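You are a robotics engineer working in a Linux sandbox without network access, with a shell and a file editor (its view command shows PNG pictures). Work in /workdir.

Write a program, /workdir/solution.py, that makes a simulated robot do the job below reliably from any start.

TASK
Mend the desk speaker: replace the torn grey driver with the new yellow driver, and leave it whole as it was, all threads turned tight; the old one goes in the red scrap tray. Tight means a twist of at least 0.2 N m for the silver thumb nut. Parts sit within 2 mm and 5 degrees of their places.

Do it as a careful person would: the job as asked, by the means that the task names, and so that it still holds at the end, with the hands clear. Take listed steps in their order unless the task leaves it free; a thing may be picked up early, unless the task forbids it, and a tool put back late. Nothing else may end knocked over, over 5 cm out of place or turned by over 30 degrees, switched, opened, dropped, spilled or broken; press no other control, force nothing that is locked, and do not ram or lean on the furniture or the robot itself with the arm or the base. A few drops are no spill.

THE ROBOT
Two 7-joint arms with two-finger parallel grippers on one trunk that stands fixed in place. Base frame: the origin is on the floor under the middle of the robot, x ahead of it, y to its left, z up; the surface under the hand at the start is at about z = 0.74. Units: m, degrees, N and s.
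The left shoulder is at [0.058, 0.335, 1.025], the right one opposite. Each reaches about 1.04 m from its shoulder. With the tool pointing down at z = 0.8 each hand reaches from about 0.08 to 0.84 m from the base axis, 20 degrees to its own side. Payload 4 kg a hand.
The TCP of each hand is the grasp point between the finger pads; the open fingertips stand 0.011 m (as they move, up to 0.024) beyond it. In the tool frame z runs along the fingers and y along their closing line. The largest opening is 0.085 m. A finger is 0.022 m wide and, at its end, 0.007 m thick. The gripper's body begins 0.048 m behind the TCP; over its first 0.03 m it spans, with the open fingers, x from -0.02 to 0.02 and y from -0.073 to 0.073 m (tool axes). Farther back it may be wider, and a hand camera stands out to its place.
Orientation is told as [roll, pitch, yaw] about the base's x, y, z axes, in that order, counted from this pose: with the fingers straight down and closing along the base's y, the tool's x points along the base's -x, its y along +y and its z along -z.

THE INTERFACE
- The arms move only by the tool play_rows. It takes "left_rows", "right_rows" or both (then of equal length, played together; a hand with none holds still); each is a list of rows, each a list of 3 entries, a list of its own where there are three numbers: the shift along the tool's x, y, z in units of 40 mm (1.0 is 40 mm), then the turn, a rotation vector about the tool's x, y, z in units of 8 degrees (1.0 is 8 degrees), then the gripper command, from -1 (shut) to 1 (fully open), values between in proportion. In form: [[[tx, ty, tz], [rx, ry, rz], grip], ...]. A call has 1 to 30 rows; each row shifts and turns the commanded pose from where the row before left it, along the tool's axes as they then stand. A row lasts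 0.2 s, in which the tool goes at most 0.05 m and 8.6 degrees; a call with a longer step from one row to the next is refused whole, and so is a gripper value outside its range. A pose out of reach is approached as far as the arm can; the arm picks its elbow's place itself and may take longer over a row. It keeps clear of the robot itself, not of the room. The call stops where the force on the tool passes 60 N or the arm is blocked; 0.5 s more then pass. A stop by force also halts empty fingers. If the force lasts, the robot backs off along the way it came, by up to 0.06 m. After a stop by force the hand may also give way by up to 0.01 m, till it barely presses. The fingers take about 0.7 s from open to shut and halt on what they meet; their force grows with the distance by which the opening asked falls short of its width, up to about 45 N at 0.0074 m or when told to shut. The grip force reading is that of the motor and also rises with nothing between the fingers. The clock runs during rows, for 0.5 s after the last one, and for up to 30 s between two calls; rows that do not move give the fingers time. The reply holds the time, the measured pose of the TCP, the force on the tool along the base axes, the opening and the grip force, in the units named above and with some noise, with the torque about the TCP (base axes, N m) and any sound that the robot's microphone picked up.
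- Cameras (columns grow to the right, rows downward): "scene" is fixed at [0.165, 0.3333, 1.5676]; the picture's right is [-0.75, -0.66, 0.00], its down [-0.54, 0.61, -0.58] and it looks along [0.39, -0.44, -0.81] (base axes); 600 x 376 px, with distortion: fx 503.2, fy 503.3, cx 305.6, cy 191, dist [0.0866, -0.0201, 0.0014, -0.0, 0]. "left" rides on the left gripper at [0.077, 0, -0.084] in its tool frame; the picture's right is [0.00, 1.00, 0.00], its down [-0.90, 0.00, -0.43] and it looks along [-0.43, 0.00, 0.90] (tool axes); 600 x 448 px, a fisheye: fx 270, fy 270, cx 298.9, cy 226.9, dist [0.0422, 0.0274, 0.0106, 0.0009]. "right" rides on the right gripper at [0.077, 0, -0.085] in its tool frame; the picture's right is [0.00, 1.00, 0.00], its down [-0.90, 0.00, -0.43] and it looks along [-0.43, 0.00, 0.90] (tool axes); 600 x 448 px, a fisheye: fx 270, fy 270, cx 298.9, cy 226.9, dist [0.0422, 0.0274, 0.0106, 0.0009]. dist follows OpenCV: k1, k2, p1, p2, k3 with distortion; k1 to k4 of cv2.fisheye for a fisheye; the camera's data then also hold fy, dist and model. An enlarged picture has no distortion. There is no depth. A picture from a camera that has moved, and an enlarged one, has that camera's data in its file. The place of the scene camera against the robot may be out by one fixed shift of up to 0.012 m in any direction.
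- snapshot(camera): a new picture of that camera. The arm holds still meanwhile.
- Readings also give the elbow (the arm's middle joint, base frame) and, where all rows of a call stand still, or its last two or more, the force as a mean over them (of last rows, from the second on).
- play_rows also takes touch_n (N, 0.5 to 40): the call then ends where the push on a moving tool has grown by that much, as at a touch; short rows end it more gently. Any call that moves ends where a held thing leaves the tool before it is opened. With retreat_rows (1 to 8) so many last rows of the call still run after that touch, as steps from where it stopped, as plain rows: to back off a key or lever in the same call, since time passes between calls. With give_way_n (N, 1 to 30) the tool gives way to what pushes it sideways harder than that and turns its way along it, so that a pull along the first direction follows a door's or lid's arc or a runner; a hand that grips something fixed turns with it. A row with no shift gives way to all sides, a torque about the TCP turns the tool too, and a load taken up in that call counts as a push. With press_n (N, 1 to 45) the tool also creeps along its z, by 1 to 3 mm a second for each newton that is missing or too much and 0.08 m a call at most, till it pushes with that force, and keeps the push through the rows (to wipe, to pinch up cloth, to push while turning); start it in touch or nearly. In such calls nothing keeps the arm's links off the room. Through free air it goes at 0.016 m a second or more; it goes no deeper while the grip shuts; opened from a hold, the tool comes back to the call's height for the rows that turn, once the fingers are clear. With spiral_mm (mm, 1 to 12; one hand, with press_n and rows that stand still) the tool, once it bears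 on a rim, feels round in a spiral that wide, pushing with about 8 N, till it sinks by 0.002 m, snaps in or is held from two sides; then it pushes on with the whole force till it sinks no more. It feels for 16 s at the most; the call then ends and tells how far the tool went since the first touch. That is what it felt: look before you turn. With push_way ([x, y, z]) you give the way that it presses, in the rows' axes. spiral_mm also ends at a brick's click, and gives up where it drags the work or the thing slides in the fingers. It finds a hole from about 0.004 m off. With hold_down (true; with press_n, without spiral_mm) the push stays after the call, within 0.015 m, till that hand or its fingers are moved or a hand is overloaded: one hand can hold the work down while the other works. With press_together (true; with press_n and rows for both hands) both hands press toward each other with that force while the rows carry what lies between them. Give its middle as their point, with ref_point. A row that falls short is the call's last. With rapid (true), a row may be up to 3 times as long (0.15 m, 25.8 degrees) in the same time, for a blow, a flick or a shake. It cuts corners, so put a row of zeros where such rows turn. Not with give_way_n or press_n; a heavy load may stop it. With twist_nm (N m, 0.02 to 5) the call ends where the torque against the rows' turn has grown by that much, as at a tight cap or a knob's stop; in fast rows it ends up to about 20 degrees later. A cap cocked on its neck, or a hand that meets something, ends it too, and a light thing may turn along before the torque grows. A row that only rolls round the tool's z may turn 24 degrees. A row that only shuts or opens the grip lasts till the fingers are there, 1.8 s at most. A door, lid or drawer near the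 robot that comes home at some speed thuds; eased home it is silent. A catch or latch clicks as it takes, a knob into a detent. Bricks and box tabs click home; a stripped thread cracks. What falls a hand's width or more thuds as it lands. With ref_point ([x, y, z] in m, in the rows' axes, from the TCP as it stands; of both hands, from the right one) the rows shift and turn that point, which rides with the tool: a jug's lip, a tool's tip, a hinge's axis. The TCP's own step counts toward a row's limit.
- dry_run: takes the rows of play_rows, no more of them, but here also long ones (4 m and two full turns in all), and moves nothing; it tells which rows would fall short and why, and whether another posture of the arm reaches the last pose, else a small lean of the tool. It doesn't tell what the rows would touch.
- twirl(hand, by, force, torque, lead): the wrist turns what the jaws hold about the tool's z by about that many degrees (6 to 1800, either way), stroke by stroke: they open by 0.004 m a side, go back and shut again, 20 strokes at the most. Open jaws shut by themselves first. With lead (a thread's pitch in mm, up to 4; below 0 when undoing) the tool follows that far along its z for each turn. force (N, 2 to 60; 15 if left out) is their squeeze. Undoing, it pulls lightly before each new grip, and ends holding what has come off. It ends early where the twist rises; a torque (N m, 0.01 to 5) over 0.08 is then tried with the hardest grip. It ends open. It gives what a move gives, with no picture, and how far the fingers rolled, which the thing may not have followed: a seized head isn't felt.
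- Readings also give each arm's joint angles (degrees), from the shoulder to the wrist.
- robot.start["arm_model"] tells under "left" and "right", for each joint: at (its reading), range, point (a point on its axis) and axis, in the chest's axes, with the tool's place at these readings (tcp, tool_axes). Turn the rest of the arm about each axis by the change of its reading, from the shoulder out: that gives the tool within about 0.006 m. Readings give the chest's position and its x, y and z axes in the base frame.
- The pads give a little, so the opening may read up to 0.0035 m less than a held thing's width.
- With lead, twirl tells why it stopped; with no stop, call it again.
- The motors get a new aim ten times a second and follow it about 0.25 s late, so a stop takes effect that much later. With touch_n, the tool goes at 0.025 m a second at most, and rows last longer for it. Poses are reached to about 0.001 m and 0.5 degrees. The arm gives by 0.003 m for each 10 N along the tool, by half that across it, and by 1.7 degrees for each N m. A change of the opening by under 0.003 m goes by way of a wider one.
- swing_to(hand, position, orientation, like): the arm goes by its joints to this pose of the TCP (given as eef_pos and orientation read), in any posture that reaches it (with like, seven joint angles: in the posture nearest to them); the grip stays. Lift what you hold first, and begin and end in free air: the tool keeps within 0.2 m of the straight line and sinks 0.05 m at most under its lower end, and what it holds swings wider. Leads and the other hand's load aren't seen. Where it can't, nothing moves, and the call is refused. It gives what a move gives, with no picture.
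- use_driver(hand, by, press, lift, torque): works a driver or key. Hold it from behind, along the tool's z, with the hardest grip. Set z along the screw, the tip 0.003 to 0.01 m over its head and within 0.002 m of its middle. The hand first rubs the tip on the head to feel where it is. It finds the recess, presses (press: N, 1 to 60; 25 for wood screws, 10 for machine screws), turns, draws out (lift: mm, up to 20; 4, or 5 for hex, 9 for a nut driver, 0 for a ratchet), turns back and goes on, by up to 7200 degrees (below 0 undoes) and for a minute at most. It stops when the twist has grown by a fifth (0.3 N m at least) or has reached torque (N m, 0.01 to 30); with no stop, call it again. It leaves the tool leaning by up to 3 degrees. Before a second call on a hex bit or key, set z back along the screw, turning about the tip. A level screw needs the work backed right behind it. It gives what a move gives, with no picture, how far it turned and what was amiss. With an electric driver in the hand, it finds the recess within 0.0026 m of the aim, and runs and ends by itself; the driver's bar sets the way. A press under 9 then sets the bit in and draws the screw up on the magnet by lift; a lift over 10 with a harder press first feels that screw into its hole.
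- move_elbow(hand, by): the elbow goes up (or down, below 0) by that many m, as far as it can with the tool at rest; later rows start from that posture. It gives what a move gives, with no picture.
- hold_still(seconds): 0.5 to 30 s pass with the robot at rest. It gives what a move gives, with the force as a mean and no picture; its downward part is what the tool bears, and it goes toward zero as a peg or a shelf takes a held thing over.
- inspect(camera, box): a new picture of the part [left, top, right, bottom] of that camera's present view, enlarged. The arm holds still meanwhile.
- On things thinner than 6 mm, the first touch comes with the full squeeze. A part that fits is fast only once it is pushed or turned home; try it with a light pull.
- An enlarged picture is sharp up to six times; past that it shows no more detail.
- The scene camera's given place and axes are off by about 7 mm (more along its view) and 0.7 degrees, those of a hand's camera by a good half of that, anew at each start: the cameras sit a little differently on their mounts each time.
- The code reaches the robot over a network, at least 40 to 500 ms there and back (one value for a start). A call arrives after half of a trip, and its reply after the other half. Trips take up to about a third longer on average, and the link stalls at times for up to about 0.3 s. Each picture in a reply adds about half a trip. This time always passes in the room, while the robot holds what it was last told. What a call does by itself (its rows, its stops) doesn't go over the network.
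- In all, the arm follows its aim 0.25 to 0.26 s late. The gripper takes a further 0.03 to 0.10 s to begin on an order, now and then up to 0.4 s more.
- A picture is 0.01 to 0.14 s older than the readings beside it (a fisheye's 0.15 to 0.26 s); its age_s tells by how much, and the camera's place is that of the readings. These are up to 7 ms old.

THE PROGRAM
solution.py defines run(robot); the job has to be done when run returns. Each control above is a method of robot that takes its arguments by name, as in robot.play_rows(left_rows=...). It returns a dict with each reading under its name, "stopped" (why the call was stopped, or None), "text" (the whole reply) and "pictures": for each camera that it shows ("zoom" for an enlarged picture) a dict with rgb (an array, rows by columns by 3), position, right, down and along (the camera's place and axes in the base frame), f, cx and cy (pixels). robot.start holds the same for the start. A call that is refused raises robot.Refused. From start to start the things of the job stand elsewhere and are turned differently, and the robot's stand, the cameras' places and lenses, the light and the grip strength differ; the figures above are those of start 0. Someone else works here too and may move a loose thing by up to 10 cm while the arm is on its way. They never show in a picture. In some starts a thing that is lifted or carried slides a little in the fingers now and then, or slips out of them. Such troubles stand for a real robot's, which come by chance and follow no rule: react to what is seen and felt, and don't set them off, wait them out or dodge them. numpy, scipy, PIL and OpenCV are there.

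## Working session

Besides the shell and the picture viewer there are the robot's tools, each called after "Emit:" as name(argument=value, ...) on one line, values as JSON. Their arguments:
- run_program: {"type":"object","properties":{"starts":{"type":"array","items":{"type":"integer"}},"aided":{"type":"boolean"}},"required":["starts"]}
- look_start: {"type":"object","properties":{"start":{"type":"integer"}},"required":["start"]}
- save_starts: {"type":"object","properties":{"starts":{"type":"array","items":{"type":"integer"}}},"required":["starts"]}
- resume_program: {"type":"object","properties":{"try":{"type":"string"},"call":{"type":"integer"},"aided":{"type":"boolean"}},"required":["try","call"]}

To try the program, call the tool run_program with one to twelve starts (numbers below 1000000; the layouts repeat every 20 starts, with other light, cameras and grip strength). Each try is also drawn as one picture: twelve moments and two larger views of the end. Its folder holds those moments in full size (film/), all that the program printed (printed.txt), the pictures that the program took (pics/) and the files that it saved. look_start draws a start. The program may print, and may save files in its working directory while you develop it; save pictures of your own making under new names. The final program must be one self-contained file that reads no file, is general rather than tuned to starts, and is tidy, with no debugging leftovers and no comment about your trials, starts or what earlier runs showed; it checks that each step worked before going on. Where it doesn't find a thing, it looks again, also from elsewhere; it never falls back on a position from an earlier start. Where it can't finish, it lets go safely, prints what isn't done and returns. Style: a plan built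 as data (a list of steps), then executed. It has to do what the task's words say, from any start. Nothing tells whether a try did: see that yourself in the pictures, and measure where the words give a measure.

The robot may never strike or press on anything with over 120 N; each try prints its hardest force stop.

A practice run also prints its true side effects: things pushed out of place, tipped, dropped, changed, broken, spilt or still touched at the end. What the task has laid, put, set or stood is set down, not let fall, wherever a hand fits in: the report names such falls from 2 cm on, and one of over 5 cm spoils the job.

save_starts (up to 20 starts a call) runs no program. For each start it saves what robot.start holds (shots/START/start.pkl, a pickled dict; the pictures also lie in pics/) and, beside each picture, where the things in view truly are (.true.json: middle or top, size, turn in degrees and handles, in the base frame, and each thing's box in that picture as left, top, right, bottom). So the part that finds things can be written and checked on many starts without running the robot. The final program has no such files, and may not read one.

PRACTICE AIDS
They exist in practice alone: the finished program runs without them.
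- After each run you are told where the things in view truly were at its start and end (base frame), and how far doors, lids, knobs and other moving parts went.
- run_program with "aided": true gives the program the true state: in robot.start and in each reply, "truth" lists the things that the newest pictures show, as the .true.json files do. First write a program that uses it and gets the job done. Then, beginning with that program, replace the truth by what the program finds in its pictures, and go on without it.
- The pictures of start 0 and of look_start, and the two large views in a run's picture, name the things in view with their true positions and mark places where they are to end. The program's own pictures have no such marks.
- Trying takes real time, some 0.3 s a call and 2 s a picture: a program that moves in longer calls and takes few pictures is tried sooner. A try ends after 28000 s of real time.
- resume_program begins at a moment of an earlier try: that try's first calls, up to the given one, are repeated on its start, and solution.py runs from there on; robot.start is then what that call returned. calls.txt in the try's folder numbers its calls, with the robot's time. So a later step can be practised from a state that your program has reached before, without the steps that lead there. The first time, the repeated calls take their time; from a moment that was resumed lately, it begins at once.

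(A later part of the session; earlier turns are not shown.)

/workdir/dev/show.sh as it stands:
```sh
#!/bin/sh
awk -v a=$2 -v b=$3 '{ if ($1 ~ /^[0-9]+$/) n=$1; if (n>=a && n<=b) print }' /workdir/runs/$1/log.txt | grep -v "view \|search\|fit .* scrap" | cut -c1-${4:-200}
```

Emit:
run_program(starts=[3,4,7,11,12], aided=true)

```text
start 3: the program ran to its end; ended at 828 s after 377 calls; force stops 0; side effects: sp grille was dropped, not set down; picture: runs/040_start3/film.png
truly, at the start (base frame, m): wooden speaker cabinet middle [0.49, -0.166, 0.796], turned -91.0 degrees; new yellow driver middle [0.516, -0.3, 0.758], turned -82.0 degrees; black clamp plate middle [0.49, -0.142, 0.82], turned -91.0 degrees; silver grille middle [0.49, -0.142, 0.826], turned -91.0 degrees; red rubber washer middle [0.491, -0.095, 0.835], turned -91.0 degrees; red rubber washer middle [0.489, -0.189, 0.835], turned -91.0 degrees; silver thumb nut middle [0.491, -0.095, 0.847], turned -91.0 degrees; silver thumb nut middle [0.489, -0.189, 0.847], turned -91.0 degrees; torn grey driver middle [0.49, -0.142, 0.8], turned -91.0 degrees; scrap top [0.487, 0.077, 0.744], turned -170.0 degrees; red scrap tray middle [0.487, 0.077, 0.755], turned -170.0 degrees; desk speaker leaflet middle [0.687, -0.079, 0.873], turned -87.0 degrees; press plate middle [0.495, 0.365, 0.757], turned -90.0 degrees; red silicone pad middle [0.325, 0.355, 0.744], turned 0.0 degrees
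truly, at the end (base frame, m): wooden speaker cabinet middle [0.49, -0.166, 0.796], turned -90.0 degrees; new yellow driver middle [0.516, -0.3, 0.758], turned -82.0 degrees; black clamp plate middle [0.524, -0.142, 0.816], turned -91.0 degrees; silver grille middle [0.419, 0.022, 0.765], turned 48.0 degrees; red rubber washer middle [0.279, -0.102, 0.744], turned -90.0 degrees; red rubber washer middle [0.459, -0.382, 0.744], turned -92.0 degrees; silver thumb nut middle [0.381, 0.068, 0.747], turned 43.0 degrees; silver thumb nut middle [0.399, -0.31, 0.747], turned -144.0 degrees; torn grey driver middle [0.489, -0.142, 0.8], turned -90.0 degrees; scrap top [0.495, 0.09, 0.744], turned -172.0 degrees; red scrap tray middle [0.495, 0.09, 0.755], turned -172.0 degrees; red silicone pad middle [0.325, 0.355, 0.744], turned 0.0 degrees; desk speaker leaflet middle [0.687, -0.079, 0.873], turned -87.0 degrees; black thumb nut middle [0.282, 0.489, 0.747], turned -90.0 degrees; yellow buffer middle [0.342, 0.5, 0.746], turned -90.0 degrees; black thumb nut middle [0.282, 0.551, 0.747], turned -90.0 degrees
370 dropped grille: the grille isn't where it was seen
LAB grille ok 130s | 130 (-24,-1,86 t0 y-0) p0 e1 0/0>0 r16 | 159 (-155,-183,5 t0 y30) p0 e1 0/0>0 r27 sunk 0/0 a0.55 => tilt 0 off 1
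546 dropped grille: the grille has left the fingers
635 dropped grille: the arm fell short
727 dropped grille: the arm fell short
814 dropped grille: the arm fell short
LAB grille FAILED 386s | 198 (-48,-104,5 t180 y17) p0 e1 30/0>30 r5 sunk 1/180 a0.53 | 245 (-15,-143,5 t180 y26) p0 e1 0/0>0 r15 sunk 1/180 a0.55 | 288 (-278,18,28 t162 y-37) p-18 e2 3/-2>-15 r6 sunk 1/179 a0.54 | 331 (-261,-34,34 t180 y-14) p0 e1 0/0>0 r10 sunk 1/180 a0.55 => tilt 20 off 103

start 4: the program ran to its end; ended at 1346 s after 689 calls; force stops 0; side effects: sp grille on the floor; picture: runs/040_start4/film.png
truly, at the start (base frame, m): wooden speaker cabinet middle [0.438, -0.02, 0.796], turned -68.0 degrees; new yellow driver middle [0.549, -0.202, 0.758], turned -79.0 degrees; black clamp plate middle [0.429, 0.002, 0.82], turned -68.0 degrees; silver grille middle [0.429, 0.002, 0.826], turned -68.0 degrees; red rubber washer middle [0.411, 0.045, 0.835], turned -68.0 degrees; red rubber washer middle [0.446, -0.042, 0.835], turned -68.0 degrees; silver thumb nut middle [0.411, 0.045, 0.847], turned -68.0 degrees; silver thumb nut middle [0.446, -0.042, 0.847], turned -68.0 degrees; torn grey driver middle [0.429, 0.002, 0.8], turned -68.0 degrees; scrap top [0.56, 0.205, 0.744], turned -90.0 degrees; red scrap tray middle [0.56, 0.205, 0.755], turned -90.0 degrees; press plate middle [0.545, 0.415, 0.757], turned -90.0 degrees; red silicone pad middle [0.375, 0.405, 0.744], turned 0.0 degrees; desk speaker leaflet middle [0.742, 0.012, 0.873], turned -92.0 degrees
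truly, at the end (base frame, m): wooden speaker cabinet middle [0.438, -0.02, 0.796], turned -67.0 degrees; new yellow driver middle [0.549, -0.202, 0.758], turned -79.0 degrees; black clamp plate middle [0.428, 0.003, 0.82], turned -67.0 degrees; silver grille middle [0.212, -0.252, 0.005], turned 49.0 degrees; red rubber washer middle [0.333, -0.161, 0.744], turned -65.0 degrees; red rubber washer middle [0.441, 0.159, 0.744], turned -44.0 degrees; silver thumb nut middle [0.326, -0.101, 0.747], turned -20.0 degrees; silver thumb nut middle [0.573, -0.014, 0.747], turned -11.0 degrees; torn grey driver middle [0.429, 0.002, 0.8], turned -67.0 degrees; scrap top [0.56, 0.205, 0.744], turned -90.0 degrees; red silicone pad middle [0.375, 0.405, 0.744], turned 0.0 degrees; black thumb nut middle [0.332, 0.539, 0.747], turned -90.0 degrees; yellow buffer middle [0.392, 0.55, 0.746], turned -90.0 degrees; black thumb nut middle [0.332, 0.601, 0.747], turned -90.0 degrees; yellow buffer middle [0.392, 0.605, 0.746], turned -90.0 degrees; press plate middle [0.545, 0.415, 0.757], turned -90.0 degrees
635 dropped grille: the grille doesn't come upright
LAB grille ok 519s | 131 (52,94,13 t0 y-10) p0 e2 29/0>30 r-17 DRAG 0/0>0 r17 | 152 (52,100,13 t0 y-10) p0 e0 29/0>30 r-13 DRAG 0/0>0 r14 | 173 (50,116,11 t14 y-9) p0 e0 0/13>0 r-4 DRAG 0/0>0 r22 | 194 (50,116,11 t14 y-8) p0 e0 -14/13>-15 r-4 DRAG 0/0>0 r23 | 215 (49,116,11 t14 y-7) p0 e0 -14/13>-15 r-3 DRAG 0/0>0 r22 | 236 (48,118,11 t14 y-6) p0 e0 -14/13>-15 r-3 DRAG 0/0>0 r24 | 257 (25,141,11 t14 y-2) p0 e0 -29/14>-30 r-108 DRAG 0/0>0 r34 | 278 (-8,158,11 t14 y1) p0 e0 None r-1000 DRAG 0/0>0 r58 | 302 (45,149,11 t14 y1) p0 e1 None r-1000 DRAG 0/0>0 r39 | 323 (28,154,11 t14 y2) p0 e0 None r-1000 DRAG 0/0>0 r44 | 344 (-15,168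,11 t8 y2) p4 e0 -25/6>-30 r-4 DRAG 0/0>0 r66 | 365 (13,159,12 t7 y2) p-6 e1 8/1>15 r22 sunk 0/0 a0.55 => tilt 0 off 1
949 dropped grille: the fingers haven't closed on the grille
LAB grille ok 244s | 404 (-36,173,12 t164 y40) p0 e1 43/21>45 r-8 DRAG 0/0>0 r49 | 425 (6,141,11 t166 y39) p0 e1 14/13>15 r-4 DRAG 0/0>0 r43 | 446 (-32,163,4 t180 y40) p0 e1 15/0>15 r15 | 470 (-33,130,4 t180 y41) p0 e1 0/0>0 r9 sunk 1/180 a0.56 sunk 0/0 a0.57 => tilt 0 off 0
LAB grille ok 82s | 533 (14,20,94 t41 y-17) p-2 e3 30/-49>45 r-3 sunk 0/0 a0.57 => tilt 0 off 1
LAB grille ok 69s | 573 (-24,0,86 t0 y-0) p0 e1 0/0>0 r26 sunk 0/0 a0.56 => tilt 0 off 0
1247 dropped grille: the grille can't be found
1278 dropped grille: the grille can't be found
1309 dropped grille: the grille can't be found
1340 dropped grille: the grille can't be found
LAB grille FAILED 137s | 613 unseen (124,-300,-735 t180 y-64) | 632 unseen (124,-300,-735 t180 y-64) | 651 unseen (124,-301,-735 t180 y-64) | 670 unseen (125,-300,-735 t180 y-64) => tilt 180 off 335

start 7: the program ran to its end; ended at 1446 s after 645 calls; force stops 1, the hardest at 60 N; side effects: none; picture: runs/040_start7/film.png
truly, at the start (base frame, m): wooden speaker cabinet middle [0.409, -0.09, 0.796], turned -100.0 degrees; new yellow driver middle [0.48, -0.182, 0.758], turned -77.0 degrees; black clamp plate middle [0.413, -0.066, 0.82], turned -100.0 degrees; silver grille middle [0.413, -0.066, 0.826], turned -100.0 degrees; red rubber washer middle [0.422, -0.02, 0.835], turned -100.0 degrees; red rubber washer middle [0.405, -0.113, 0.835], turned -100.0 degrees; silver thumb nut middle [0.422, -0.02, 0.847], turned -100.0 degrees; silver thumb nut middle [0.405, -0.113, 0.847], turned -100.0 degrees; torn grey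 driver middle [0.413, -0.066, 0.8], turned -100.0 degrees; scrap top [0.431, 0.127, 0.744], turned 103.0 degrees; red scrap tray middle [0.431, 0.127, 0.755], turned 103.0 degrees; desk speaker leaflet middle [0.686, -0.084, 0.873], turned -101.0 degrees
truly, at the end (base frame, m): wooden speaker cabinet middle [0.409, -0.089, 0.796], turned -99.0 degrees; new yellow driver middle [0.468, -0.246, 0.758], turned -92.0 degrees; black clamp plate middle [0.412, -0.065, 0.82], turned -99.0 degrees; silver grille middle [0.587, 0.14, 0.747], turned -93.0 degrees; red rubber washer middle [0.575, 0.126, 0.745], turned -3.0 degrees; red rubber washer middle [0.481, -0.279, 0.744], turned -83.0 degrees; silver thumb nut middle [0.321, 0.11, 0.747], turned 54.0 degrees; silver thumb nut middle [0.31, 0.04, 0.747], turned -34.0 degrees; torn grey driver middle [0.412, -0.065, 0.8], turned -99.0 degrees; scrap top [0.431, 0.127, 0.744], turned 103.0 degrees; red scrap tray middle [0.431, 0.127, 0.755], turned 103.0 degrees; red silicone pad middle [0.375, 0.455, 0.744], turned 0.0 degrees; desk speaker leaflet middle [0.686, -0.084, 0.873], turned -101.0 degrees; black thumb nut middle [0.332, 0.589, 0.747], turned -90.0 degrees; yellow buffer middle [0.392, 0.6, 0.746], turned -90.0 degrees; press plate middle [0.545, 0.465, 0.757], turned -90.0 degrees
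LAB grille ok 86s | 131 (-37,-14,93 t32 y-5) p5 e2 7/32>15 r14 sunk 0/0 a0.52 => tilt 0 off 0
782 dropped grille: the grille doesn't come upright
LAB grille ok 448s | 171 (46,99,29 t25 y-18) p24 e2 39/0>15 r-7 DRAG 0/0>0 r12 | 192 (49,98,29 t25 y-18) p-24 e2 39/0>15 r-9 DRAG 0/0>0 r8 | 213 (53,97,29 t25 y-18) p-24 e1 39/0>15 r-9 DRAG 0/0>0 r4 | 234 (57,97,29 t24 y-17) p24 e2 39/0>15 r-10 DRAG 12/0>0 r7 | 255 (61,97,29 t25 y-20) p24 e2 39/0>15 r-6 DRAG 12/0>0 r8 | 276 (65,97,29 t25 y-19) p24 e2 39/0>15 r-8 DRAG 12/0>0 r6 | 297 (69,96,29 t25 y-19) p-24 e1 39/0>15 r-9 DRAG 12/0>0 r3 | 318 (71,96,29 t25 y-20) p24 e2 39/0>15 r-9 DRAG 12/0>0 r-4 | 342 (123,112,29 t25 y-48) p24 e2 9/0>-15 r4 sunk 0/0 a0.55 => tilt 0 off 1
1237 dropped grille: the grille doesn't come upright
1289 dropped grille: the arm fell short
1390 dropped grille: the arm fell short
1441 dropped grille: the arm fell short
LAB grille FAILED 596s | 381 (-29,95,8 t0 y2) p0 e1 0/0>0 r-26 DRAG 0/0>0 r15 | 402 (-39,107,7 t5 y3) p0 e0 -14/5>-15 r-8 DRAG 0/0>0 r20 | 423 (-50,116,7 t5 y2) p0 e1 -14/5>-15 r-1 DRAG 0/0>0 r18 | 444 (-64,121,7 t5 y2) p0 e1 14/5>15 r-5 DRAG 0/0>0 r23 | 465 (-103,137,7 t5 y2) p0 e1 0/4>0 r-378 DRAG 12/0>0 r31 | 486 (-150,144,7 t5 y3) p0 e1 0/4>0 r-514 DRAG 12/0>0 r43 | 507 (-193,149,7 t4 y4) p0 e0 0/3>0 r-500 DRAG 12/0>0 r63 | 528 (-238,145,7 t3 y6) p1 e1 -13/1>-15 r-378 DRAG 0/0>0 r79 | 552 (-247,140,7 t2 y9) p2 e0 -12/0>-15 r-216 DRAG 0/0>0 r61 | 576 (-248,143,7 t2 y6) p1 e1 -13/0>-15 r-260 DRAG 0/0>0 r83 | 597 (-249,143,7 t2 y5) p1 e1 -13/0>-15 r-255 DRAG 0/0>0 r83 | 621 (-252,142,7 t2 y6) p2 e1 -12/0>-15 r-352 DRAG 0/0>0 r84 => tilt 2 off 1

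start 11: the program ran to its end; ended at 1823 s after 884 calls; force stops 0; side effects: sp scrap was pushed out of place; picture: runs/040_start11/film.png
truly, at the start (base frame, m): wooden speaker cabinet middle [0.393, -0.134, 0.796], turned -140.0 degrees; new yellow driver middle [0.374, -0.346, 0.758], turned -113.0 degrees; black clamp plate middle [0.412, -0.118, 0.82], turned -140.0 degrees; silver grille middle [0.412, -0.118, 0.826], turned -140.0 degrees; red rubber washer middle [0.447, -0.088, 0.835], turned -140.0 degrees; red rubber washer middle [0.376, -0.149, 0.835], turned -140.0 degrees; silver thumb nut middle [0.447, -0.088, 0.847], turned -140.0 degrees; silver thumb nut middle [0.376, -0.149, 0.847], turned -140.0 degrees; torn grey driver middle [0.412, -0.118, 0.8], turned -140.0 degrees; scrap top [0.51, 0.105, 0.744], turned -90.0 degrees; red scrap tray middle [0.51, 0.105, 0.755], turned -90.0 degrees; desk speaker leaflet middle [0.681, -0.184, 0.873], turned -87.0 degrees; press plate middle [0.495, 0.315, 0.757], turned -90.0 degrees; red silicone pad middle [0.325, 0.305, 0.744], turned 0.0 degrees
truly, at the end (base frame, m): wooden speaker cabinet middle [0.393, -0.133, 0.796], turned -136.0 degrees; new yellow driver middle [0.374, -0.346, 0.758], turned -113.0 degrees; black clamp plate middle [0.491, -0.44, 0.742], turned 150.0 degrees; silver grille middle [0.478, -0.239, 0.745], turned 180.0 degrees; red rubber washer middle [0.27, -0.07, 0.744], turned 113.0 degrees; red rubber washer middle [0.39, 0.08, 0.744], turned -129.0 degrees; silver thumb nut middle [0.489, 0.0, 0.747], turned -55.0 degrees; silver thumb nut middle [0.574, -0.196, 0.753], turned 174.0 degrees; torn grey driver middle [0.41, -0.116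, 0.8], turned -136.0 degrees; scrap top [0.498, 0.159, 0.744], turned -78.0 degrees; yellow buffer middle [0.342, 0.45, 0.746], turned -90.0 degrees; black thumb nut middle [0.282, 0.439, 0.747], turned -90.0 degrees; yellow buffer middle [0.342, 0.505, 0.746], turned -90.0 degrees; black thumb nut middle [0.282, 0.501, 0.747], turned -90.0 degrees; red silicone pad middle [0.325, 0.305, 0.744], turned 0.0 degrees; desk speaker leaflet middle [0.683, -0.184, 0.873], turned -88.0 degrees
 tilt 0 off 0
585 dropped grille: stopped in row 8 (right hand): the held thing left the tool; the commanded pose is now the measured one
683 dropped grille: stopped in row 8 (right hand): the held thing left the tool; the commanded pose is now the measured one
LAB grille ok 267s | 216 (6,87,5 t0 y-2) p0 e1 0/0>0 r-34 DRAG 0/0>0 r15 | 237 (25,123,5 t0 y-2) p0 e1 29/0>30 r2 | 264 (15,121,5 t0 y-2) p0 e1 29/0>30 r-1 DRAG 0/0>0 r26 | 285 (22,159,5 t0 y-0) p0 e1 0/0>0 r32 | 309 (22,158,5 t0 y-0) p0 e1 0/0>0 r31 sunk 0/0 a0.55 => tilt 0 off 0
LAB grille ok 76s | 348 (-41,133,5 t0 y18) p0 e1 0/0>0 r6 sunk 0/0 a0.56 => tilt 0 off 0
903 dropped grille: stopped in row 8 (right hand): the held thing left the tool; the commanded pose is now the measured one
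1011 dropped grille: the grille isn't where it was seen
LAB grille ok 250s | 387 (38,141,5 t180 y-0) p0 e1 0/-1>0 r18 sunk 1/180 a0.55 | 424 (141,238,5 t180 y61) p0 e1 0/0>0 r24 sunk 1/180 a0.53 | 474 (96,322,4 t0 y36) p0 e0 0/0>0 r28 sunk 0/0 a0.56 => tilt 0 off 0
LAB grille ok 117s | 515 (-52,-98,5 t0 y-7) p0 e1 -29/0>-30 r-14 DRAG 0/0>0 r20 | 536 (-53,-137,5 t0 y-6) p0 e1 0/0>0 r9 sunk 0/0 a0.57 => tilt 0 off 0
LAB clamp plate ok 209s | 576 (-135,84,2 t180 y50) p0 e1 0/0>0 r-363 DRAG 0/0>0 r15 | 597 (-163,44,2 t180 y52) p0 e0 30/0>30 r-321 DRAG 12/0>0 r32 | 618 (-192,12,2 t180 y52) p0 e1 14/0>15 r-117 DRAG 0/0>0 r7 | 639 (-225,-24,2 t180 y59) p0 e1 14/0>15 r4 => tilt 180 off 0
1405 dropped clamp plate: stopped in row 7 (right hand): the held thing left the tool; the commanded pose is now the measured one
1450 dropped clamp plate: there is no room for the clamp plate
1511 dropped clamp plate: stopped in row 21 (right hand): the held thing left the tool; the commanded pose is now the measured one
1558 dropped clamp plate: stopped in row 9 (right hand): the held thing left the tool; the commanded pose is now the measured one
LAB clamp plate ok 216s | 674 (-155,-195,8 t175 y-74) p-4 e1 -10/2>-15 r21 | 701 (165,282,2 t180 y-35) p0 e0 0/0>0 r4 | 725 (-22,-126,2 t0 y66) p0 e1 0/0>0 r10 | 749 (-25,-123,2 t0 y68) p0 e1 0/0>0 r9 => tilt 0 off 0
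LAB clamp plate ok 72s | 785 (-26,-0,94 t22 y-0) p-21 e0 -21/0>0 r38 => tilt 0 off 1
LAB clamp plate ok 71s | 822 (-35,5,98 t25 y-1) p-24 e1 9/-3>-15 r35 => tilt 0 off 1
1764 dropped clamp plate: stopped in row 8 (right hand): the held thing left the tool; the commanded pose is now the measured one
LAB clamp plate ok 66s | 857 (-166,-217,2 t0 y-54) p0 e1 0/0>0 r10 => tilt 0 off 1

start 12: the program ran to its end; ended at 1331 s after 644 calls; force stops 0; side effects: none; picture: runs/040_start12/film.png
truly, at the start (base frame, m): wooden speaker cabinet middle [0.392, -0.186, 0.796], turned -140.0 degrees; new yellow driver middle [0.449, -0.421, 0.758], turned -90.0 degrees; black clamp plate middle [0.41, -0.171, 0.82], turned -140.0 degrees; silver grille middle [0.41, -0.171, 0.826], turned -140.0 degrees; red rubber washer middle [0.446, -0.14, 0.835], turned -140.0 degrees; red rubber washer middle [0.374, -0.201, 0.835], turned -140.0 degrees; silver thumb nut middle [0.446, -0.14, 0.847], turned -140.0 degrees; silver thumb nut middle [0.374, -0.201, 0.847], turned -140.0 degrees; torn grey driver middle [0.41, -0.171, 0.8], turned -140.0 degrees; scrap top [0.51, 0.005, 0.744], turned -90.0 degrees; red scrap tray middle [0.51, 0.005, 0.755], turned -90.0 degrees; press plate middle [0.495, 0.215, 0.757], turned -90.0 degrees; red silicone pad middle [0.325, 0.205, 0.744], turned 0.0 degrees; desk speaker leaflet middle [0.683, -0.196, 0.873], turned -90.0 degrees; yellow buffer middle [0.342, 0.35, 0.746], turned -90.0 degrees; black thumb nut middle [0.282, 0.339, 0.747], turned -90.0 degrees
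truly, at the end (base frame, m): wooden speaker cabinet middle [0.39, -0.186, 0.796], turned -138.0 degrees; new yellow driver middle [0.449, -0.421, 0.758], turned -90.0 degrees; black clamp plate middle [0.32, -0.44, 0.742], turned -140.0 degrees; silver grille middle [0.287, -0.027, 0.745], turned 2.0 degrees; red rubber washer middle [0.256, -0.126, 0.744], turned 96.0 degrees; red rubber washer middle [0.533, -0.209, 0.744], turned 167.0 degrees; silver thumb nut middle [0.38, 0.05, 0.747], turned -35.0 degrees; silver thumb nut middle [0.37, -0.339, 0.747], turned -135.0 degrees; torn grey driver middle [0.407, -0.171, 0.8], turned -138.0 degrees; scrap top [0.51, 0.005, 0.744], turned -90.0 degrees; yellow buffer middle [0.342, 0.405, 0.746], turned -90.0 degrees; black thumb nut middle [0.282, 0.401, 0.747], turned -90.0 degrees; yellow buffer middle [0.342, 0.35, 0.746], turned -90.0 degrees; black thumb nut middle [0.282, 0.339, 0.747], turned -90.0 degrees; flat black battery middle [0.375, 0.605, 0.754], turned -90.0 degrees; red silicone pad middle [0.325, 0.205, 0.744], turned 0.0 degrees
373 dropped grille: the fingers met something over the grille
LAB grille ok 132s | 134 (-72,16,94 t47 y22) p0 e3 0/-46>0 r-30 | 156 (-70,17,94 t47 y22) p0 e4 12/-39>15 r3 sunk 0/0 a0.55 => tilt 0 off 1
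LAB grille ok 118s | 198 (-14,-96,5 t0 y3) p0 e1 -30/0>-30 r-22 DRAG 0/0>0 r12 | 219 (-34,-136,5 t0 y6) p0 e0 0/0>0 r9 sunk 0/0 a0.56 => tilt 0 off 0
LAB grille ok 119s | 260 (12,101,5 t0 y16) p0 e0 0/0>0 r-17 DRAG 0/0>0 r17 | 281 (11,142,5 t0 y18) p0 e1 0/0>0 r15 sunk 0/0 a0.55 => tilt 0 off 0
LAB grille ok 77s | 320 (-4,-138,9 t5 y12) p-4 e1 -4/0>0 r14 sunk 0/0 a0.55 => tilt 0 off 1
765 dropped grille: stopped in row 11 (right hand): the held thing left the tool; the commanded pose is now the measured one
LAB grille ok 114s | 359 (5,87,5 t0 y1) p0 e1 0/0>0 r-32 DRAG 0/0>0 r18 | 380 (13,135,5 t0 y-1) p0 e0 0/0>0 r10 sunk 0/0 a0.56 => tilt 0 off 0
LAB clamp plate ok 76s | 422 (-58,151,2 t180 y12) p0 e0 0/0>0 r2 => tilt 180 off 1
LAB clamp plate ok 119s | 460 (-47,-92,10 t171 y3) p-3 e0 -26/-7>-30 r-13 DRAG 0/0>0 r15 | 481 (-47,-141,10 t171 y8) p-4 e1 -10/-7>-15 r3 => tilt 180 off 1
LAB clamp plate ok 77s | 521 (-77,7,76 t171 y-3) p9 e0 5/0>15 r21 => tilt 180 off 1
LAB clamp plate ok 72s | 558 (-90,2,74 t171 y-1) p-9 e1 5/0>15 r23 => tilt 180 off 0
LAB clamp plate ok 116s | 597 (-55,92,8 t175 y-1) p-3 e4 25/-3>30 r-10 DRAG 0/0>0 r16 | 618 (-46,140,7 t175 y27) p5 e1 9/0>15 r8 => tilt 180 off 1
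```

```bash
cd /workdir; grep -B9 "fell short" runs/040_start3/log.txt | grep -v "view \|search\|fit " | cut -c1-200 | sed -n 1,12p; echo; grep -B6 "has left the fingers" runs/040_start3/log.txt | grep -v "view \|search\|fit " | cut -c1-200 | tail -9; echo; grep -B3 "## .*fell short" runs/040_start7/log.txt | grep -v "view \|search\|fit " | cut -c1-200;  grep -B2 -A1 "60 N\|passed\|blocked" runs/040_start7/log.txt | cut -c1-220 | head
```

```text
== dropped grille sim 300 real 339
119 travel      302.6 [ 0.4891 -0.1455  0.8922] y-270 e [-0.4 -3.  -3.8] [ 0.2 -0.1  0.2] F [-0.1, -0.4, -0.6] T -0.02 g 0.071 0.0 j7 -97.4 el -0.1888  
121 lower_over  303.8 [ 0.489  -0.1444  0.8549] y-270 e [-0.6 -1.9 -1.7] [-0.1 -0.2  0.1] F [1.2, -0.1, -0.6] T -0.03 g 0.071 0.1 j7 -96.3 el -0.1764  
122 lower_over  305.1 [ 0.4899 -0.1404  0.8444] y-270 e [0.3 2.1 0.8] [-0.3 -0.3  0.1] F [0.1, -0.1, -0.2] T 0.03 g 0.071 0.0 j7 -96.4 el -0.1744  
123 lift        306.8 [ 0.4902 -0.1405  0.845 ] y-270 e [0.5 1.4 1.2] [0.2 0.2 0.1] F [0.3, 0.2, -1.0] T -0.02 g 0.0569 44.0 j7 -96.0 el -0.1727  
124 lift        309.4 [ 0.4901 -0.1383  0.8779] y-270 e [0.4 3.6 1.3] [0.1 0.1 0.1] F [0.2, -0.1, -0.7] T 0.0 g 0.0569 44.4 j7 -97.7 el -0.1815  
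125 travel      311.1 [ 0.4889 -0.1401  0.8958] y-270 e [-0.7  2.4  2.2] [0.1 0.1 0.1] F [0.1, -0.1, -1.0] T 0.0 g 0.0569 44.8 j7 -98.3 el -0.1853  
126 fling       312.5 [ 0.466  -0.057   0.8956] y-284 e [ 23.6 -77.8   1.4] [-0.  -0.1 13.4] F [0.4, -0.6, 0.2] T 0.0 g 0.0768 0.1 j7 -121.1 el -0.1431 STOP the arm fell short 
--
274 lower_over  607.1 [ 0.347  -0.0115  0.7748] y-230 e [-0.8 -0.6  0.2] [0.  0.1 0. ] F [-0.7, 0.1, -0.4] T 0.02 g 0.07 0.0 j7 -62.3 el -0.0613  
275 lower_over  608.3 [ 0.3491 -0.0103  0.7619] y-230 e [1.3 0.6 0.3] [0.1 0.1 0. ] F [0.1, -0.9, -0.7] T 0.03 g 0.07 0.0 j7 -61.3 el -0.0543  
276 lift        610.5 [ 0.349  -0.0103  0.7621] y-230 e [0.8 0.4 0.4] [0.1 0.  0. ] F [-0.3, 0.3, 0.0] T 0.0 g 0.0567 44.5 j7 -61.3 el -0.0564  

## dropped grille: the grille has left the fingers
--
238 turn_over   534.8 [ 0.4211 -0.0198  0.9946] y-270 e [1.3 0.3 4.6] [ 0.4 -0.2 -0.2] F [1.1, -0.8, 7.0] T 0.04 g 0.0001 35.0 j7 -106.0 el -0.1134  
239 turn_over   535.8 [0.4223 0.0418 0.971 ] y-180 e [  2.1 -99.9   2.8] [-0.2 -0.3 -0.1] F [0.0, -0.1, 0.9] T 0.0 g 0.0354 0.2 j7 55.7 el 0.6384 STOP  the held thing left the tool; the commanded pose
      > heard: thud
240 turn_over   539.3 [0.4221 0.0417 0.971 ] y0 e [-0.2 -0.1  0. ] [ 0.5 -0.1 -0.2] F [0.2, -0.6, 0.9] T 0.0 g 0.0354 0.1 j7 -96.9 el 0.4432  
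241 stow_left_  542.3 [0.329  0.4185 1.0822] y0 e [-1.  -1.5  2.2] [-0.3 -0.2 -0.1] F [-0.3, 0.0, 0.0] T 0.03 g 0.0354 0.0 j7 -160.8 el 0.3264  
242 travel      545.6 [0.3072 0.0018 0.7736] y-270 e [-2.8  1.8  0. ] [ 0.2 -0.  -0.1] F [-0.3, -0.2, -0.3] T 0.01 g 0.0001 35.6 j7 -99.9 el -0.0381  
## dropped grille: the grille has left the fingers

571 come_at    1284.0 [0.5851 0.141  0.7752] y-248 e [0.9 0.1 7.9] [-0.1  0.1  0.1] F [-0.3, -0.2, 2.3] T 0.03 g 0.0 22.2 j7 -95.3 el -0.0061 STOP  the force on the tool changed by as much as was aske
572 drag       1287.8 [0.5826 0.1866 0.7738] y-248 e [-2.5 -9.4 -1.4] [ 0.3 -0.4 -0.2] F [-0.9, 1.3, 2.4] T 0.0 g 0.0 21.9 j7 -110.3 el -0.0283  
573 drag       1289.2 [0.5827 0.1859 0.7796] y-248 e [  0.1  -0.7 -14.2] [ 0.3 -0.3 -0.1] F [0.7, -0.5, 0.0] T -0.01 g 0.0 21.3 j7 -111.6 el -0.0351 STOP the arm fell short 
## dropped grille: the arm fell short
--
616 come_at    1386.0 [0.5875 0.144  0.7753] y-158 e [-0.2  0.6  8.2] [ 0.1  0.2 -0.1] F [0.1, -0.1, 1.2] T -0.01 g 0.0 29.0 j7 -31.1 el -0.1081 STOP  the force on the tool changed by as much as was a
617 drag       1388.7 [0.5869 0.1807 0.774 ] y-158 e [ -0.6 -18.3  -1.3] [-0.  -0.4  0.1] F [0.8, -1.3, 2.0] T 0.03 g 0.0 31.2 j7 -23.2 el -0.0438 STOP the arm fell short 
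618 drag       1389.9 [0.5867 0.1811 0.7788] y-158 e [ -0.2   0.4 -15.2] [ 0.4 -0.1  0. ] F [0.8, 0.4, 0.3] T 0.02 g 0.0 31.6 j7 -22.7 el -0.0466 STOP the arm fell short 
## dropped grille: the arm fell short
--
640 come_at    1437.3 [0.5868 0.1449 0.7754] y-158 e [-1.1 -0.9  8.1] [-0.1 -0.1  0.1] F [0.2, -0.4, 0.6] T 0.0 g 0.0 28.6 j7 -31.1 el -0.1094 STOP  the force on the tool changed by as much as was ask
641 drag       1440.1 [0.5862 0.1805 0.7741] y-158 e [ -0.6 -19.4  -1.3] [-0.  -0.2 -0. ] F [0.7, -0.4, 2.1] T 0.03 g 0.0 29.3 j7 -22.5 el -0.0417 STOP the arm fell short 
642 drag       1441.2 [0.5854 0.1805 0.779 ] y-158 e [ -0.8   0.  -15.1] [-0.1 -0.1 -0. ] F [0.1, -0.4, -0.9] T 0.0 g 0.0 29.1 j7 -22.6 el -0.044 STOP the arm fell short 
## dropped grille: the arm fell short
335 travel      769.4 [ 0.5035 -0.1671  0.9097] y-310 e [ 1.1 -1.5  1.2] [-0.3  0.1  0.1] F [0.4, -0.4, 1.0] T 0.01 g 0.0003 30.7 j7 -99.0 el -0.0085  
336 come_at     771.0 [ 0.5029 -0.1657  0.9095] y-310 e [0.2 0.3 0.7] [0.2 0.1 0.1] F [1.0, -0.3, -0.6] T -0.05 g 0.0003 31.1 j7 -106.9 el -0.0002  
337 come_at     776.9 [ 0.4973 -0.1718  0.7987] y-310 e [1.4 1.4 7.3] [0.1 0.  0.1] F [-1.1, 0.0, 1.5] T -0.04 g 0.0003 30.7 j7 -103.3 el 0.0166 STOP  the force on the tool passed its limit at 60 N (the reading 
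338 drag        780.5 [ 0.5113 -0.2244  0.7971] y-310 e [-0.2  0.5 -1.6] [ 0.3  0.  -0. ] F [-0.4, 0.9, 3.6] T -0.01 g 0.0003 31.3 j7 -97.2 el -0.004  
```

```bash
cd /workdir; grep -h "fit .* scrap" runs/040_start11/log.txt | awk '{print $2,$6,$7}' | awk '{k=sprintf("%.2f %.2f",$2,$3); if (k!=p) print; p=k}' | head -12; grep -B2 "STOP  the held" runs/040_start11/log.txt | grep -v "view \|search\|fit \|^--" | cut -c1-160
```

```text
003_vantages 0.512 0.1051
135_hunt_flat 0.5126 0.072
139_hunt_flat 0.5142 0.1013
141_hunt_flat 0.0989 0.74
145_hunt_flat 0.5102 0.1017
159_hunt_flat 0.5123 0.069
163_hunt_flat 0.5145 0.1019
218_hunt_flat 0.5091 0.0887
222_hunt_flat 0.0972 0.74
224_hunt_flat 0.0913 0.74
226_hunt_flat 0.1034 0.74
228_hunt_flat 0.5106 0.107
148 come_at     361.2 [ 0.4837 -0.2359  0.7589] y-126 e [ 0.5  1.3 -0.4] [-0.2  0.   0. ] F [0.2, 0.6, -0.7] T -0.02 g 0.0698 0.1 j7 20.4 el -0.3498  
149 lift        362.7 [ 0.4846 -0.2354  0.7604] y-126 e [1.2 1.4 1.2] [-0.3 -0.1  0. ] F [0.7, 0.2, 4.7] T 0.03 g 0.0566 45.6 j7 20.2 el -0.3468  
150 travel      364.8 [ 0.4846 -0.2366  0.8676] y-126 e [ 152.4 -236.6   94. ] [ 1.6 -0.4 53.7] F [0.3, 1.1, 0.0] T 0.02 g 0.0003 33.8 j7 26.3 el -0.3636 STOP  
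257 come_at     581.2 [ 0.4933 -0.2077  0.7631] y-318 e [-1.5  0.   0. ] [-0.2 -0.1 -0.1] F [-0.8, -0.4, -0.8] T 0.0 g 0.0703 0.1 j7 -123.5 el -0.0178  
258 lift        583.0 [ 0.4935 -0.2078  0.7633] y-318 e [-0.8 -0.1  0.2] [-0.1 -0.  -0. ] F [-0.1, -0.8, -0.5] T 0.0 g 0.0569 45.6 j7 -123.5 el -0.0134  
259 travel      585.3 [ 0.4944 -0.2074  0.894 ] y-318 e [-15.6 108.8 120.4] [  0.1   0.3 -48.4] F [1.5, 0.0, -0.6] T 0.01 g 0.0 36.8 j7 -122.7 el -0.0304 STOP  
304 come_at     679.4 [ 0.4891 -0.2635  0.7606] y-136 e [ 0.4 -1.4  0.7] [-0.1 -0.1  0.1] F [-0.9, 0.0, -0.8] T -0.02 g 0.0705 0.1 j7 6.0 el -0.378  
305 lift        681.1 [ 0.4888 -0.2636  0.7608] y-136 e [-0.  -1.   0.7] [-0.  -0.1  0.1] F [-0.5, -0.8, 0.4] T 0.01 g 0.0569 45.6 j7 6.0 el -0.378  
306 travel      683.4 [ 0.4896 -0.2615  0.8767] y-136 e [ 190.2 -350.8  103.1] [ 0.2 -0.6 -5.7] F [-0.3, 0.8, 0.8] T 0.02 g 0.0 33.1 j7 14.1 el -0.3908 STOP  th
417 lower_over  899.2 [ 0.4603 -0.4002  0.762 ] y-260 e [-0.6  0.3  0.4] [-0.1  0.1  0.1] F [-0.3, -0.8, -0.2] T -0.02 g 0.0701 0.1 j7 -33.4 el -0.2792  
418 lift        901.0 [ 0.4602 -0.4001  0.7624] y-260 e [-0.5  0.3  0.7] [-0.1  0.1  0.1] F [-0.1, 0.6, -0.3] T -0.01 g 0.0568 45.6 j7 -33.5 el -0.2765  
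419 travel      903.1 [ 0.4491 -0.312   0.917 ] y-262 e [  29.1 -292.   -73. ] [ 0.3 -0.3  7.8] F [-0.1, 1.6, -0.1] T -0.03 g 0.0 37.0 j7 -62.0 el -0.2316 STOP 
669 lower_over 1401.3 [0.3704 0.1412 0.7589] y-190 e [0.1 0.6 0.3] [-0.1 -0.3 -0. ] F [0.0, -0.2, -0.5] T 0.02 g 0.0729 0.1 j7 -49.5 el -0.0127  
670 lift       1403.1 [0.3699 0.1412 0.7593] y-190 e [-0.4  0.4  0.6] [-0.3  0.1  0.1] F [-0.7, -0.6, -0.5] T -0.03 g 0.0598 45.4 j7 -49.5 el -0.012  
671 travel     1405.1 [0.3878 0.0762 0.8907] y-180 e [-59.4 263.1   0.1] [  0.3  -0.1 -42.2] F [2.2, -1.7, 0.4] T 0.0 g 0.0 29.2 j7 -37.6 el -0.0973 STOP  the h
720 come_at    1504.2 [ 0.4713 -0.4493  0.7554] y-171 e [ 0.4  0.5 -0.9] [ 0.3  0.1 -0. ] F [-0.6, 0.8, -0.3] T 0.03 g 0.0732 0.1 j7 1.1 el -0.4819  
721 lift       1505.9 [ 0.472  -0.4476  0.7589] y-171 e [1.  2.  2.9] [0.4 0.1 0.3] F [-1.2, 1.9, 6.6] T -0.01 g 0.0601 45.1 j7 1.6 el -0.4835  
722 travel     1510.8 [ 0.2833 -0.0256  0.8925] y-251 e [ 23.  -44.1 121.9] [-0.1 -0.1  8.9] F [-0.7, 1.6, -0.5] T 0.02 g 0.0002 18.7 j7 -105.5 el -0.1612 STOP 
744 come_at    1553.5 [ 0.3205 -0.0253  0.7566] y-249 e [-0.  -0.  -0.5] [ 0.2 -0.1  0.1] F [-1.1, 0.0, 0.5] T 0.02 g 0.0733 0.1 j7 -68.2 el -0.0262  
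745 lift       1555.2 [ 0.32   -0.0251  0.7591] y-249 e [-0.5  0.2  2.2] [-0.1  0.2  0. ] F [-1.3, -1.9, 5.7] T 0.02 g 0.0599 45.1 j7 -68.9 el -0.0258  
746 travel     1557.6 [ 0.3217 -0.0245  0.8916] y-249 e [-118.   -64.4  121. ] [  0.2  -0.2 -89.3] F [-0.8, -0.8, 0.6] T 0.01 g 0.0001 36.4 j7 -83.3 el -0.0934 
852 lower_over 1760.0 [0.3592 0.1393 0.7585] y-190 e [-0.4  0.6 -0.1] [0.1 0.1 0. ] F [0.0, 0.9, -0.8] T 0.0 g 0.074 0.1 j7 -86.7 el -0.0958  
853 lift       1761.7 [0.3593 0.1396 0.7592] y-190 e [-0.2  0.7  0.7] [-0.   0.1  0. ] F [-0.3, 0.6, 2.4] T 0.03 g 0.0601 45.3 j7 -86.7 el -0.0971  
854 travel     1763.8 [0.3573 0.0677 0.8893] y-175 e [  7.6 131.   -1.3] [  0.   -0.3 -29.1] F [2.7, -1.5, -0.7] T -0.01 g 0.0 36.7 j7 -68.2 el -0.1926 STOP  th
```

```bash
cd /workdir; dev/show.sh 040_start3 228 238 150;  dev/show.sh 040_start3 278 286 150; echo; dev/show.sh 040_start11 419 421 150;  dev/show.sh 040_start11 447 475 150 | grep -v "travel" | cut -c1-150; grep -n "no room" -B8 runs/040_start11/log.txt | grep -v "view \|search" | cut -c1-200
```

```text
228 lower_over  509.0 [ 0.3101 -0.2085  0.7746] y-249 e [ 1.1 -0.2  0. ] [-0.2 -0.2 -0.1] F [0.6, 0.3, 0.3] T -0.01 g 0.0707 0.1 j7 -45.2 el -0.1683  
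229 lower_over  510.2 [ 0.3078 -0.2105  0.7624] y-249 e [-1.2 -2.2  0.8] [-0.1 -0.1 -0.1] F [-0.1, -0.5, -0.5] T -0.01 g 0.0707 0.0 j7 -41.1 el -0.174
230 lift        511.9 [ 0.3079 -0.2098  0.7627] y-249 e [-0.7 -0.9  0.9] [ 0.1  0.1 -0.1] F [-0.2, 0.4, 4.9] T 0.02 g 0.0566 44.9 j7 -41.1 el -0.1751 
231 travel      515.2 [ 0.4192 -0.0205  0.9865] y-270 e [-0.8 -0.5 -3.5] [ 0.2 -0.1 -0.1] F [0.7, 0.6, -0.4] T 0.03 g 0.0566 44.7 j7 -105.8 el -0.1098
232 turn_over   518.6 [0.4136 0.1119 0.967 ] y0 e [-5.6  0.3 -1.3] [0.1 0.3 0.2] F [0.1, -1.6, 1.0] T 0.02 g 0.0357 0.1 j7 159.0 el 0.6838  
233 turn_over   522.2 [0.4224 0.0421 0.968 ] y0 e [ 3.2  0.5 -0.3] [-0.2 -0.1 -0.1] F [-0.2, -0.6, 0.0] T -0.02 g 0.0357 0.1 j7 156.7 el 0.639  
234 turn_over   523.5 [0.4226 0.042  0.9683] y0 e [2.4 0.3 0.1] [-0.1 -0.1 -0.1] F [0.2, -0.1, -0.5] T 0.0 g 0.0091 44.5 j7 156.7 el 0.639  
235 turn_over   525.5 [ 0.4191 -0.0201  1.0602] y-270 e [-0.7  0.1  0.2] [ 0.2 -0.1 -0.1] F [0.0, -0.2, -0.4] T -0.01 g 0.0847 0.0 j7 -109.4 el -0.130
236 turn_over   529.5 [0.4226 0.0419 0.9688] y180 e [2.4 0.2 0.6] [-0.2 -0.3 -0.1] F [0.3, 0.9, -0.2] T -0.02 g 0.0091 44.6 j7 55.8 el 0.6382  
237 turn_over   533.1 [ 0.4196 -0.0197  0.9902] y-270 e [-0.2  0.5  0.2] [ 0.2 -0.  -0.1] F [-0.2, 0.3, 0.4] T -0.04 g 0.0847 0.0 j7 -106.0 el -0.1086
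238 turn_over   534.8 [ 0.4211 -0.0198  0.9946] y-270 e [1.3 0.3 4.6] [ 0.4 -0.2 -0.2] F [1.1, -0.8, 7.0] T 0.04 g 0.0001 35.0 j7 -106.0 el -0.1134  
278 turn_over   617.1 [0.4193 0.109  0.9786] y-360 e [-0.5 -2.3  4.2] [0.2 0.  0. ] F [0.0, -1.1, 0.0] T -0.02 g 0.0354 0.1 j7 -100.5 el 0.4697  
279 turn_over   620.5 [0.4184 0.044  0.9713] y-360 e [-1.4  2.7 -3.1] [ 0.2  0.1 -0.1] F [-0.1, -0.1, 0.5] T 0.01 g 0.0354 0.2 j7 -96.6 el 0.4324  
280 turn_over   621.8 [0.4184 0.0437 0.973 ] y-360 e [-1.   1.6 -0.5] [-0.2 -0.1 -0.1] F [0.4, 0.3, 3.2] T 0.01 g 0.009 45.2 j7 -96.5 el 0.4343  
281 turn_over   623.8 [ 0.4211 -0.0197  1.0594] y-270 e [ 1.2  0.3 -0.6] [-0.   0.2  0.1] F [0.2, 0.2, -0.8] T -0.01 g 0.0846 0.1 j7 -108.1 el -0.124 
282 turn_over   626.1 [0.4171 0.0421 0.9727] y-359 e [-2.3 -0.  -0.8] [ -0.1 -99.6  -0.3] F [-0.3, 0.8, -0.4] T 0.02 g 0.009 44.4 j7 -175.6 el 0.3439 
283 turn_over   628.2 [0.417  0.1459 0.9727] y-359 e [-0.1  3.8  0. ] [ 0.   0.1 -0.1] F [0.4, -0.4, -0.2] T -0.03 g 0.0352 0.1 j7 -175.5 el 0.3937  
      > heard: thud
284 turn_over   630.4 [0.4165 0.1453 0.9719] y0 e [-0.6  2.1 -0.8] [-0.3  5.   0. ] F [0.9, -0.7, -0.2] T 0.0 g 0.0352 0.1 j7 -175.3 el 0.3219  
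285 stow_left_  635.4 [0.3359 0.4197 1.0833] y0 e [ 5.9 -0.3  3.3] [-0.3  3.7  0.2] F [-0.2, -0.5, 0.4] T -0.01 g 0.0352 0.0 j7 -163.1 el 0.3348  
## dropped grille: the arm fell short
286 free_hand   636.2 [ 0.4206 -0.0198  1.0592] y-270 e [-0.5 -0.1 -0.2] [-0.  0.  0.] F [1.2, 0.9, -0.8] T -0.01 g 0.0846 0.1 j7 -108.1 el -0.1258  

419 travel      903.1 [ 0.4491 -0.312   0.917 ] y-262 e [  29.1 -292.   -73. ] [ 0.3 -0.3  7.8] F [-0.1, 1.6, -0.1] T -0.03 g 0.0 37.0 j7 -62.0 el -0.
## dropped grille: stopped in row 8 (right hand): the held thing left the tool; the commanded pose is now the measured one
420 free_hand   904.1 [ 0.4496 -0.3146  0.9175] y-262 e [ 0.5 -2.6  0.5] [-0.1 -0.1 -0.1] F [-0.9, 0.2, 0.0] T -0.02 g 0.0128 0.0 j7 -62.1 el -0.2339 
421 travel      907.4 [ 0.4691 -0.1328  1.0404] y-159 e [-0.9 -1.2  0.4] [-0.3 -0.1  0. ] F [-0.5, 0.1, -0.8] T 0.02 g 0.0128 0.0 j7 -13.8 el -0.3133 
447 let_go      957.9 [ 0.4809 -0.2392  0.7819] y-260 e [ 0.4 -0.3  1.4] [-0.2 -0.2 -0.5] F [0.3, -0.2, -0.5] T -0.01 g 0.0697 0.1 j7 -67.6 el -0.2035
      fit 449_above_lying grille [  0.4807  -0.2392   0.74     0.       0.     100.25  ] moved [ 0.2 -0.3  0. ] share 0.72 err [ 0.7 -0.2] z 0.74 yaw 
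      fit 450_face_down grille [   0.4807   -0.2394    0.74      0.        0.     -259.7253] moved [-0.1 -0.1  0. ] share 0.75 err [ 0.7 -0.4] z 0.74 
      fit 452_above_lying grille [  0.4808  -0.2394   0.74     0.       0.     100.2119] moved [ 0.  -0.1  0. ] share 0.73 err [ 0.8 -0.4] z 0.74 yaw 
453 lower_over  965.9 [ 0.4808 -0.239   0.7744] y-260 e [ 0.   0.4 -0.2] [-0.   0.2 -0. ] F [-0.5, -0.4, 0.1] T 0.02 g 0.07 0.1 j7 -67.1 el -0.2036  
454 lower_over  967.1 [ 0.4814 -0.2394  0.7614] y-260 e [ 0.6 -0.  -0.2] [-0.   0.2 -0. ] F [-0.1, -0.4, -0.1] T 0.02 g 0.07 0.0 j7 -66.2 el -0.2031  
455 lift        968.9 [ 0.4813 -0.2403  0.7611] y-260 e [ 0.3 -0.9 -0.4] [ 0.2 -0.2 -0. ] F [1.6, 0.1, -0.2] T -0.01 g 0.0566 45.6 j7 -65.6 el -0.2047
457 turn_over   975.5 [0.422  0.1099 0.9739] y0 e [ 0.8 -1.2  0.5] [0.2 0.4 0.4] F [-1.1, 0.1, 0.2] T 0.0 g 0.0352 0.1 j7 154.5 el 0.6784  
458 turn_over   979.0 [0.4195 0.0422 0.9742] y0 e [-1.7  1.1  0.8] [ 0.1 -0.3 -0.2] F [-0.4, -0.2, 0.0] T 0.0 g 0.0352 0.0 j7 151.6 el 0.6434  
459 turn_over   980.2 [0.4199 0.0418 0.9739] y0 e [-0.8  0.4  0.3] [-0.3 -0.3 -0.1] F [-1.5, -1.6, 0.1] T -0.02 g 0.009 46.1 j7 151.9 el 0.6443  
460 turn_over   982.2 [ 0.4221 -0.0209  1.0589] y-270 e [ 1.7 -0.7 -1.1] [-0.  -0.3 -0.1] F [1.2, -0.1, -0.4] T 0.02 g 0.0845 0.1 j7 -118.4 el -0.1743
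461 turn_over   986.3 [0.4204 0.042  0.9743] y180 e [-0.3  0.6  0.7] [-0.2 -0.2 -0.1] F [-0.1, -0.7, 0.0] T 0.02 g 0.0088 45.1 j7 52.7 el 0.6414  
462 turn_over   989.9 [ 0.4192 -0.0205  0.9887] y-270 e [-1.2 -0.3 -1.3] [-0.1 -0.2 -0.1] F [-0.5, -0.3, 0.6] T -0.03 g 0.0845 0.1 j7 -117.0 el -0.161
463 turn_over   991.8 [ 0.4193 -0.0204  0.9892] y-270 e [-1.1 -0.2 -0.8] [-0.  -0.3 -0.1] F [0.1, -0.1, 0.6] T 0.04 g 0.0572 45.1 j7 -117.1 el -0.1611
464 turn_over   993.8 [0.4186 0.1422 0.9746] y180 e [-2.1  0.8  1. ] [-0.1 -0.2 -0. ] F [-0.4, 0.2, 0.0] T -0.05 g 0.0353 0.0 j7 46.2 el 0.6831  
465 turn_over   996.5 [0.4207 0.1422 0.9739] y0 e [ 0.6  0.5 -0. ] [-0.1 -0.3 -0.2] F [0.4, -0.4, 0.2] T -0.02 g 0.0353 0.1 j7 156.0 el 0.6848  
466 stow_left_  999.5 [0.3305 0.4223 1.0795] y0 e [ 0.5  2.3 -0.5] [-0.3 -0.1 -0.1] F [0.6, -0.2, 0.1] T -0.02 g 0.0353 0.0 j7 143.8 el 0.6136  
468 set_down   1006.0 [ 0.5483 -0.43    0.7598] y-280 e [-1.2  0.1 14.2] [-0.1  0.   0. ] F [-0.5, -0.2, -0.3] T 0.03 g 0.0572 45.4 j7 -61.7 el -0.300
469 let_go     1007.5 [ 0.5486 -0.4298  0.7801] y-280 e [0.3 0.2 0.3] [-0.1  0.  -0. ] F [0.6, 0.2, 0.0] T 0.0 g 0.0709 0.1 j7 -62.6 el -0.2983  
      fit 471_above_lying grille [ 0.5489 -0.4289  0.74    0.      0.     85.8701] moved [0.4 0.2 0. ] share 0.39 err [-0.1  0.1] z 0.74 yaw 80.0 tilt
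## dropped grille: the grille isn't where it was seen
472 free_hand  1011.8 [ 0.549  -0.431   0.7961] y-280 e [0.1 0.  0.1] [-0.  0.  0.] F [-0.2, -0.5, -0.8] T -0.01 g 0.0849 0.1 j7 -63.7 el -0.2996  
      fit 474_vantages cabinet [  0.3931  -0.1313   0.74     0.       0.     224.216 ] moved [0.2 0.8 0. ] share 0.96 err [0.1 1.7] z 0.74 yaw -136.0 
1113-      LOCATE 0.65 [  0.3689   0.1166   0.7431  -1.1443  -3.0429 -28.8349] 3.1s
1114-      fit 690_hunt_flat clamp plate [  0.368    0.1167   0.7442  -2.9549  -4.8837 -29.6261] moved [-0.8  0.1  1.1] share 0.70 err [0.  0.7] z 0.74 yaw -30.0 tilt 175 mount [-0.0013 -0.0009  0.003
1115-      FOUND [  0.368    0.1167   0.746   -2.9549  -4.8837 -29.6261] ([0.368, 0.116, 0.748], 175) calls 16
1116-      WAY Way(tip=array([0.368 , 0.1167, 0.7458]), yaw=np.float64(-210.402602494565), tilt=np.float64(-10.096339102604398), cant=np.float64(2.9904962117186544), width=0.06, opening=0.073, rank=np
1117-691 travel     1439.9 [0.3781 0.1152 0.907 ] y-210 e [-0.4  1.1  0. ] [0.  0.  0.1] F [0.5, -0.3, -0.3] T 0.02 g 0.073 0.0 j7 -84.1 el -0.117  
1118-692 come_at    1441.3 [0.3772 0.1152 0.9071] y-210 e [-1.2  0.8  0.1] [ 0.1  0.  -0. ] F [0.6, -0.5, -0.3] T -0.01 g 0.073 0.0 j7 -77.3 el -0.1267  
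1119-693 come_at    1448.0 [0.3724 0.116  0.7625] y-210 e [1.4 0.  0.1] [ 0.1  0.  -0.1] F [0.5, -0.7, -0.5] T -0.01 g 0.073 0.1 j7 -74.4 el -0.0879  
1120-694 lift       1449.7 [0.3724 0.116  0.7626] y-210 e [1.  0.  0.2] [ 0.1  0.  -0.1] F [-0.1, -0.1, -0.7] T -0.01 g 0.0601 45.6 j7 -74.5 el -0.0853  
1121:## dropped clamp plate: there is no room for the clamp plate
```

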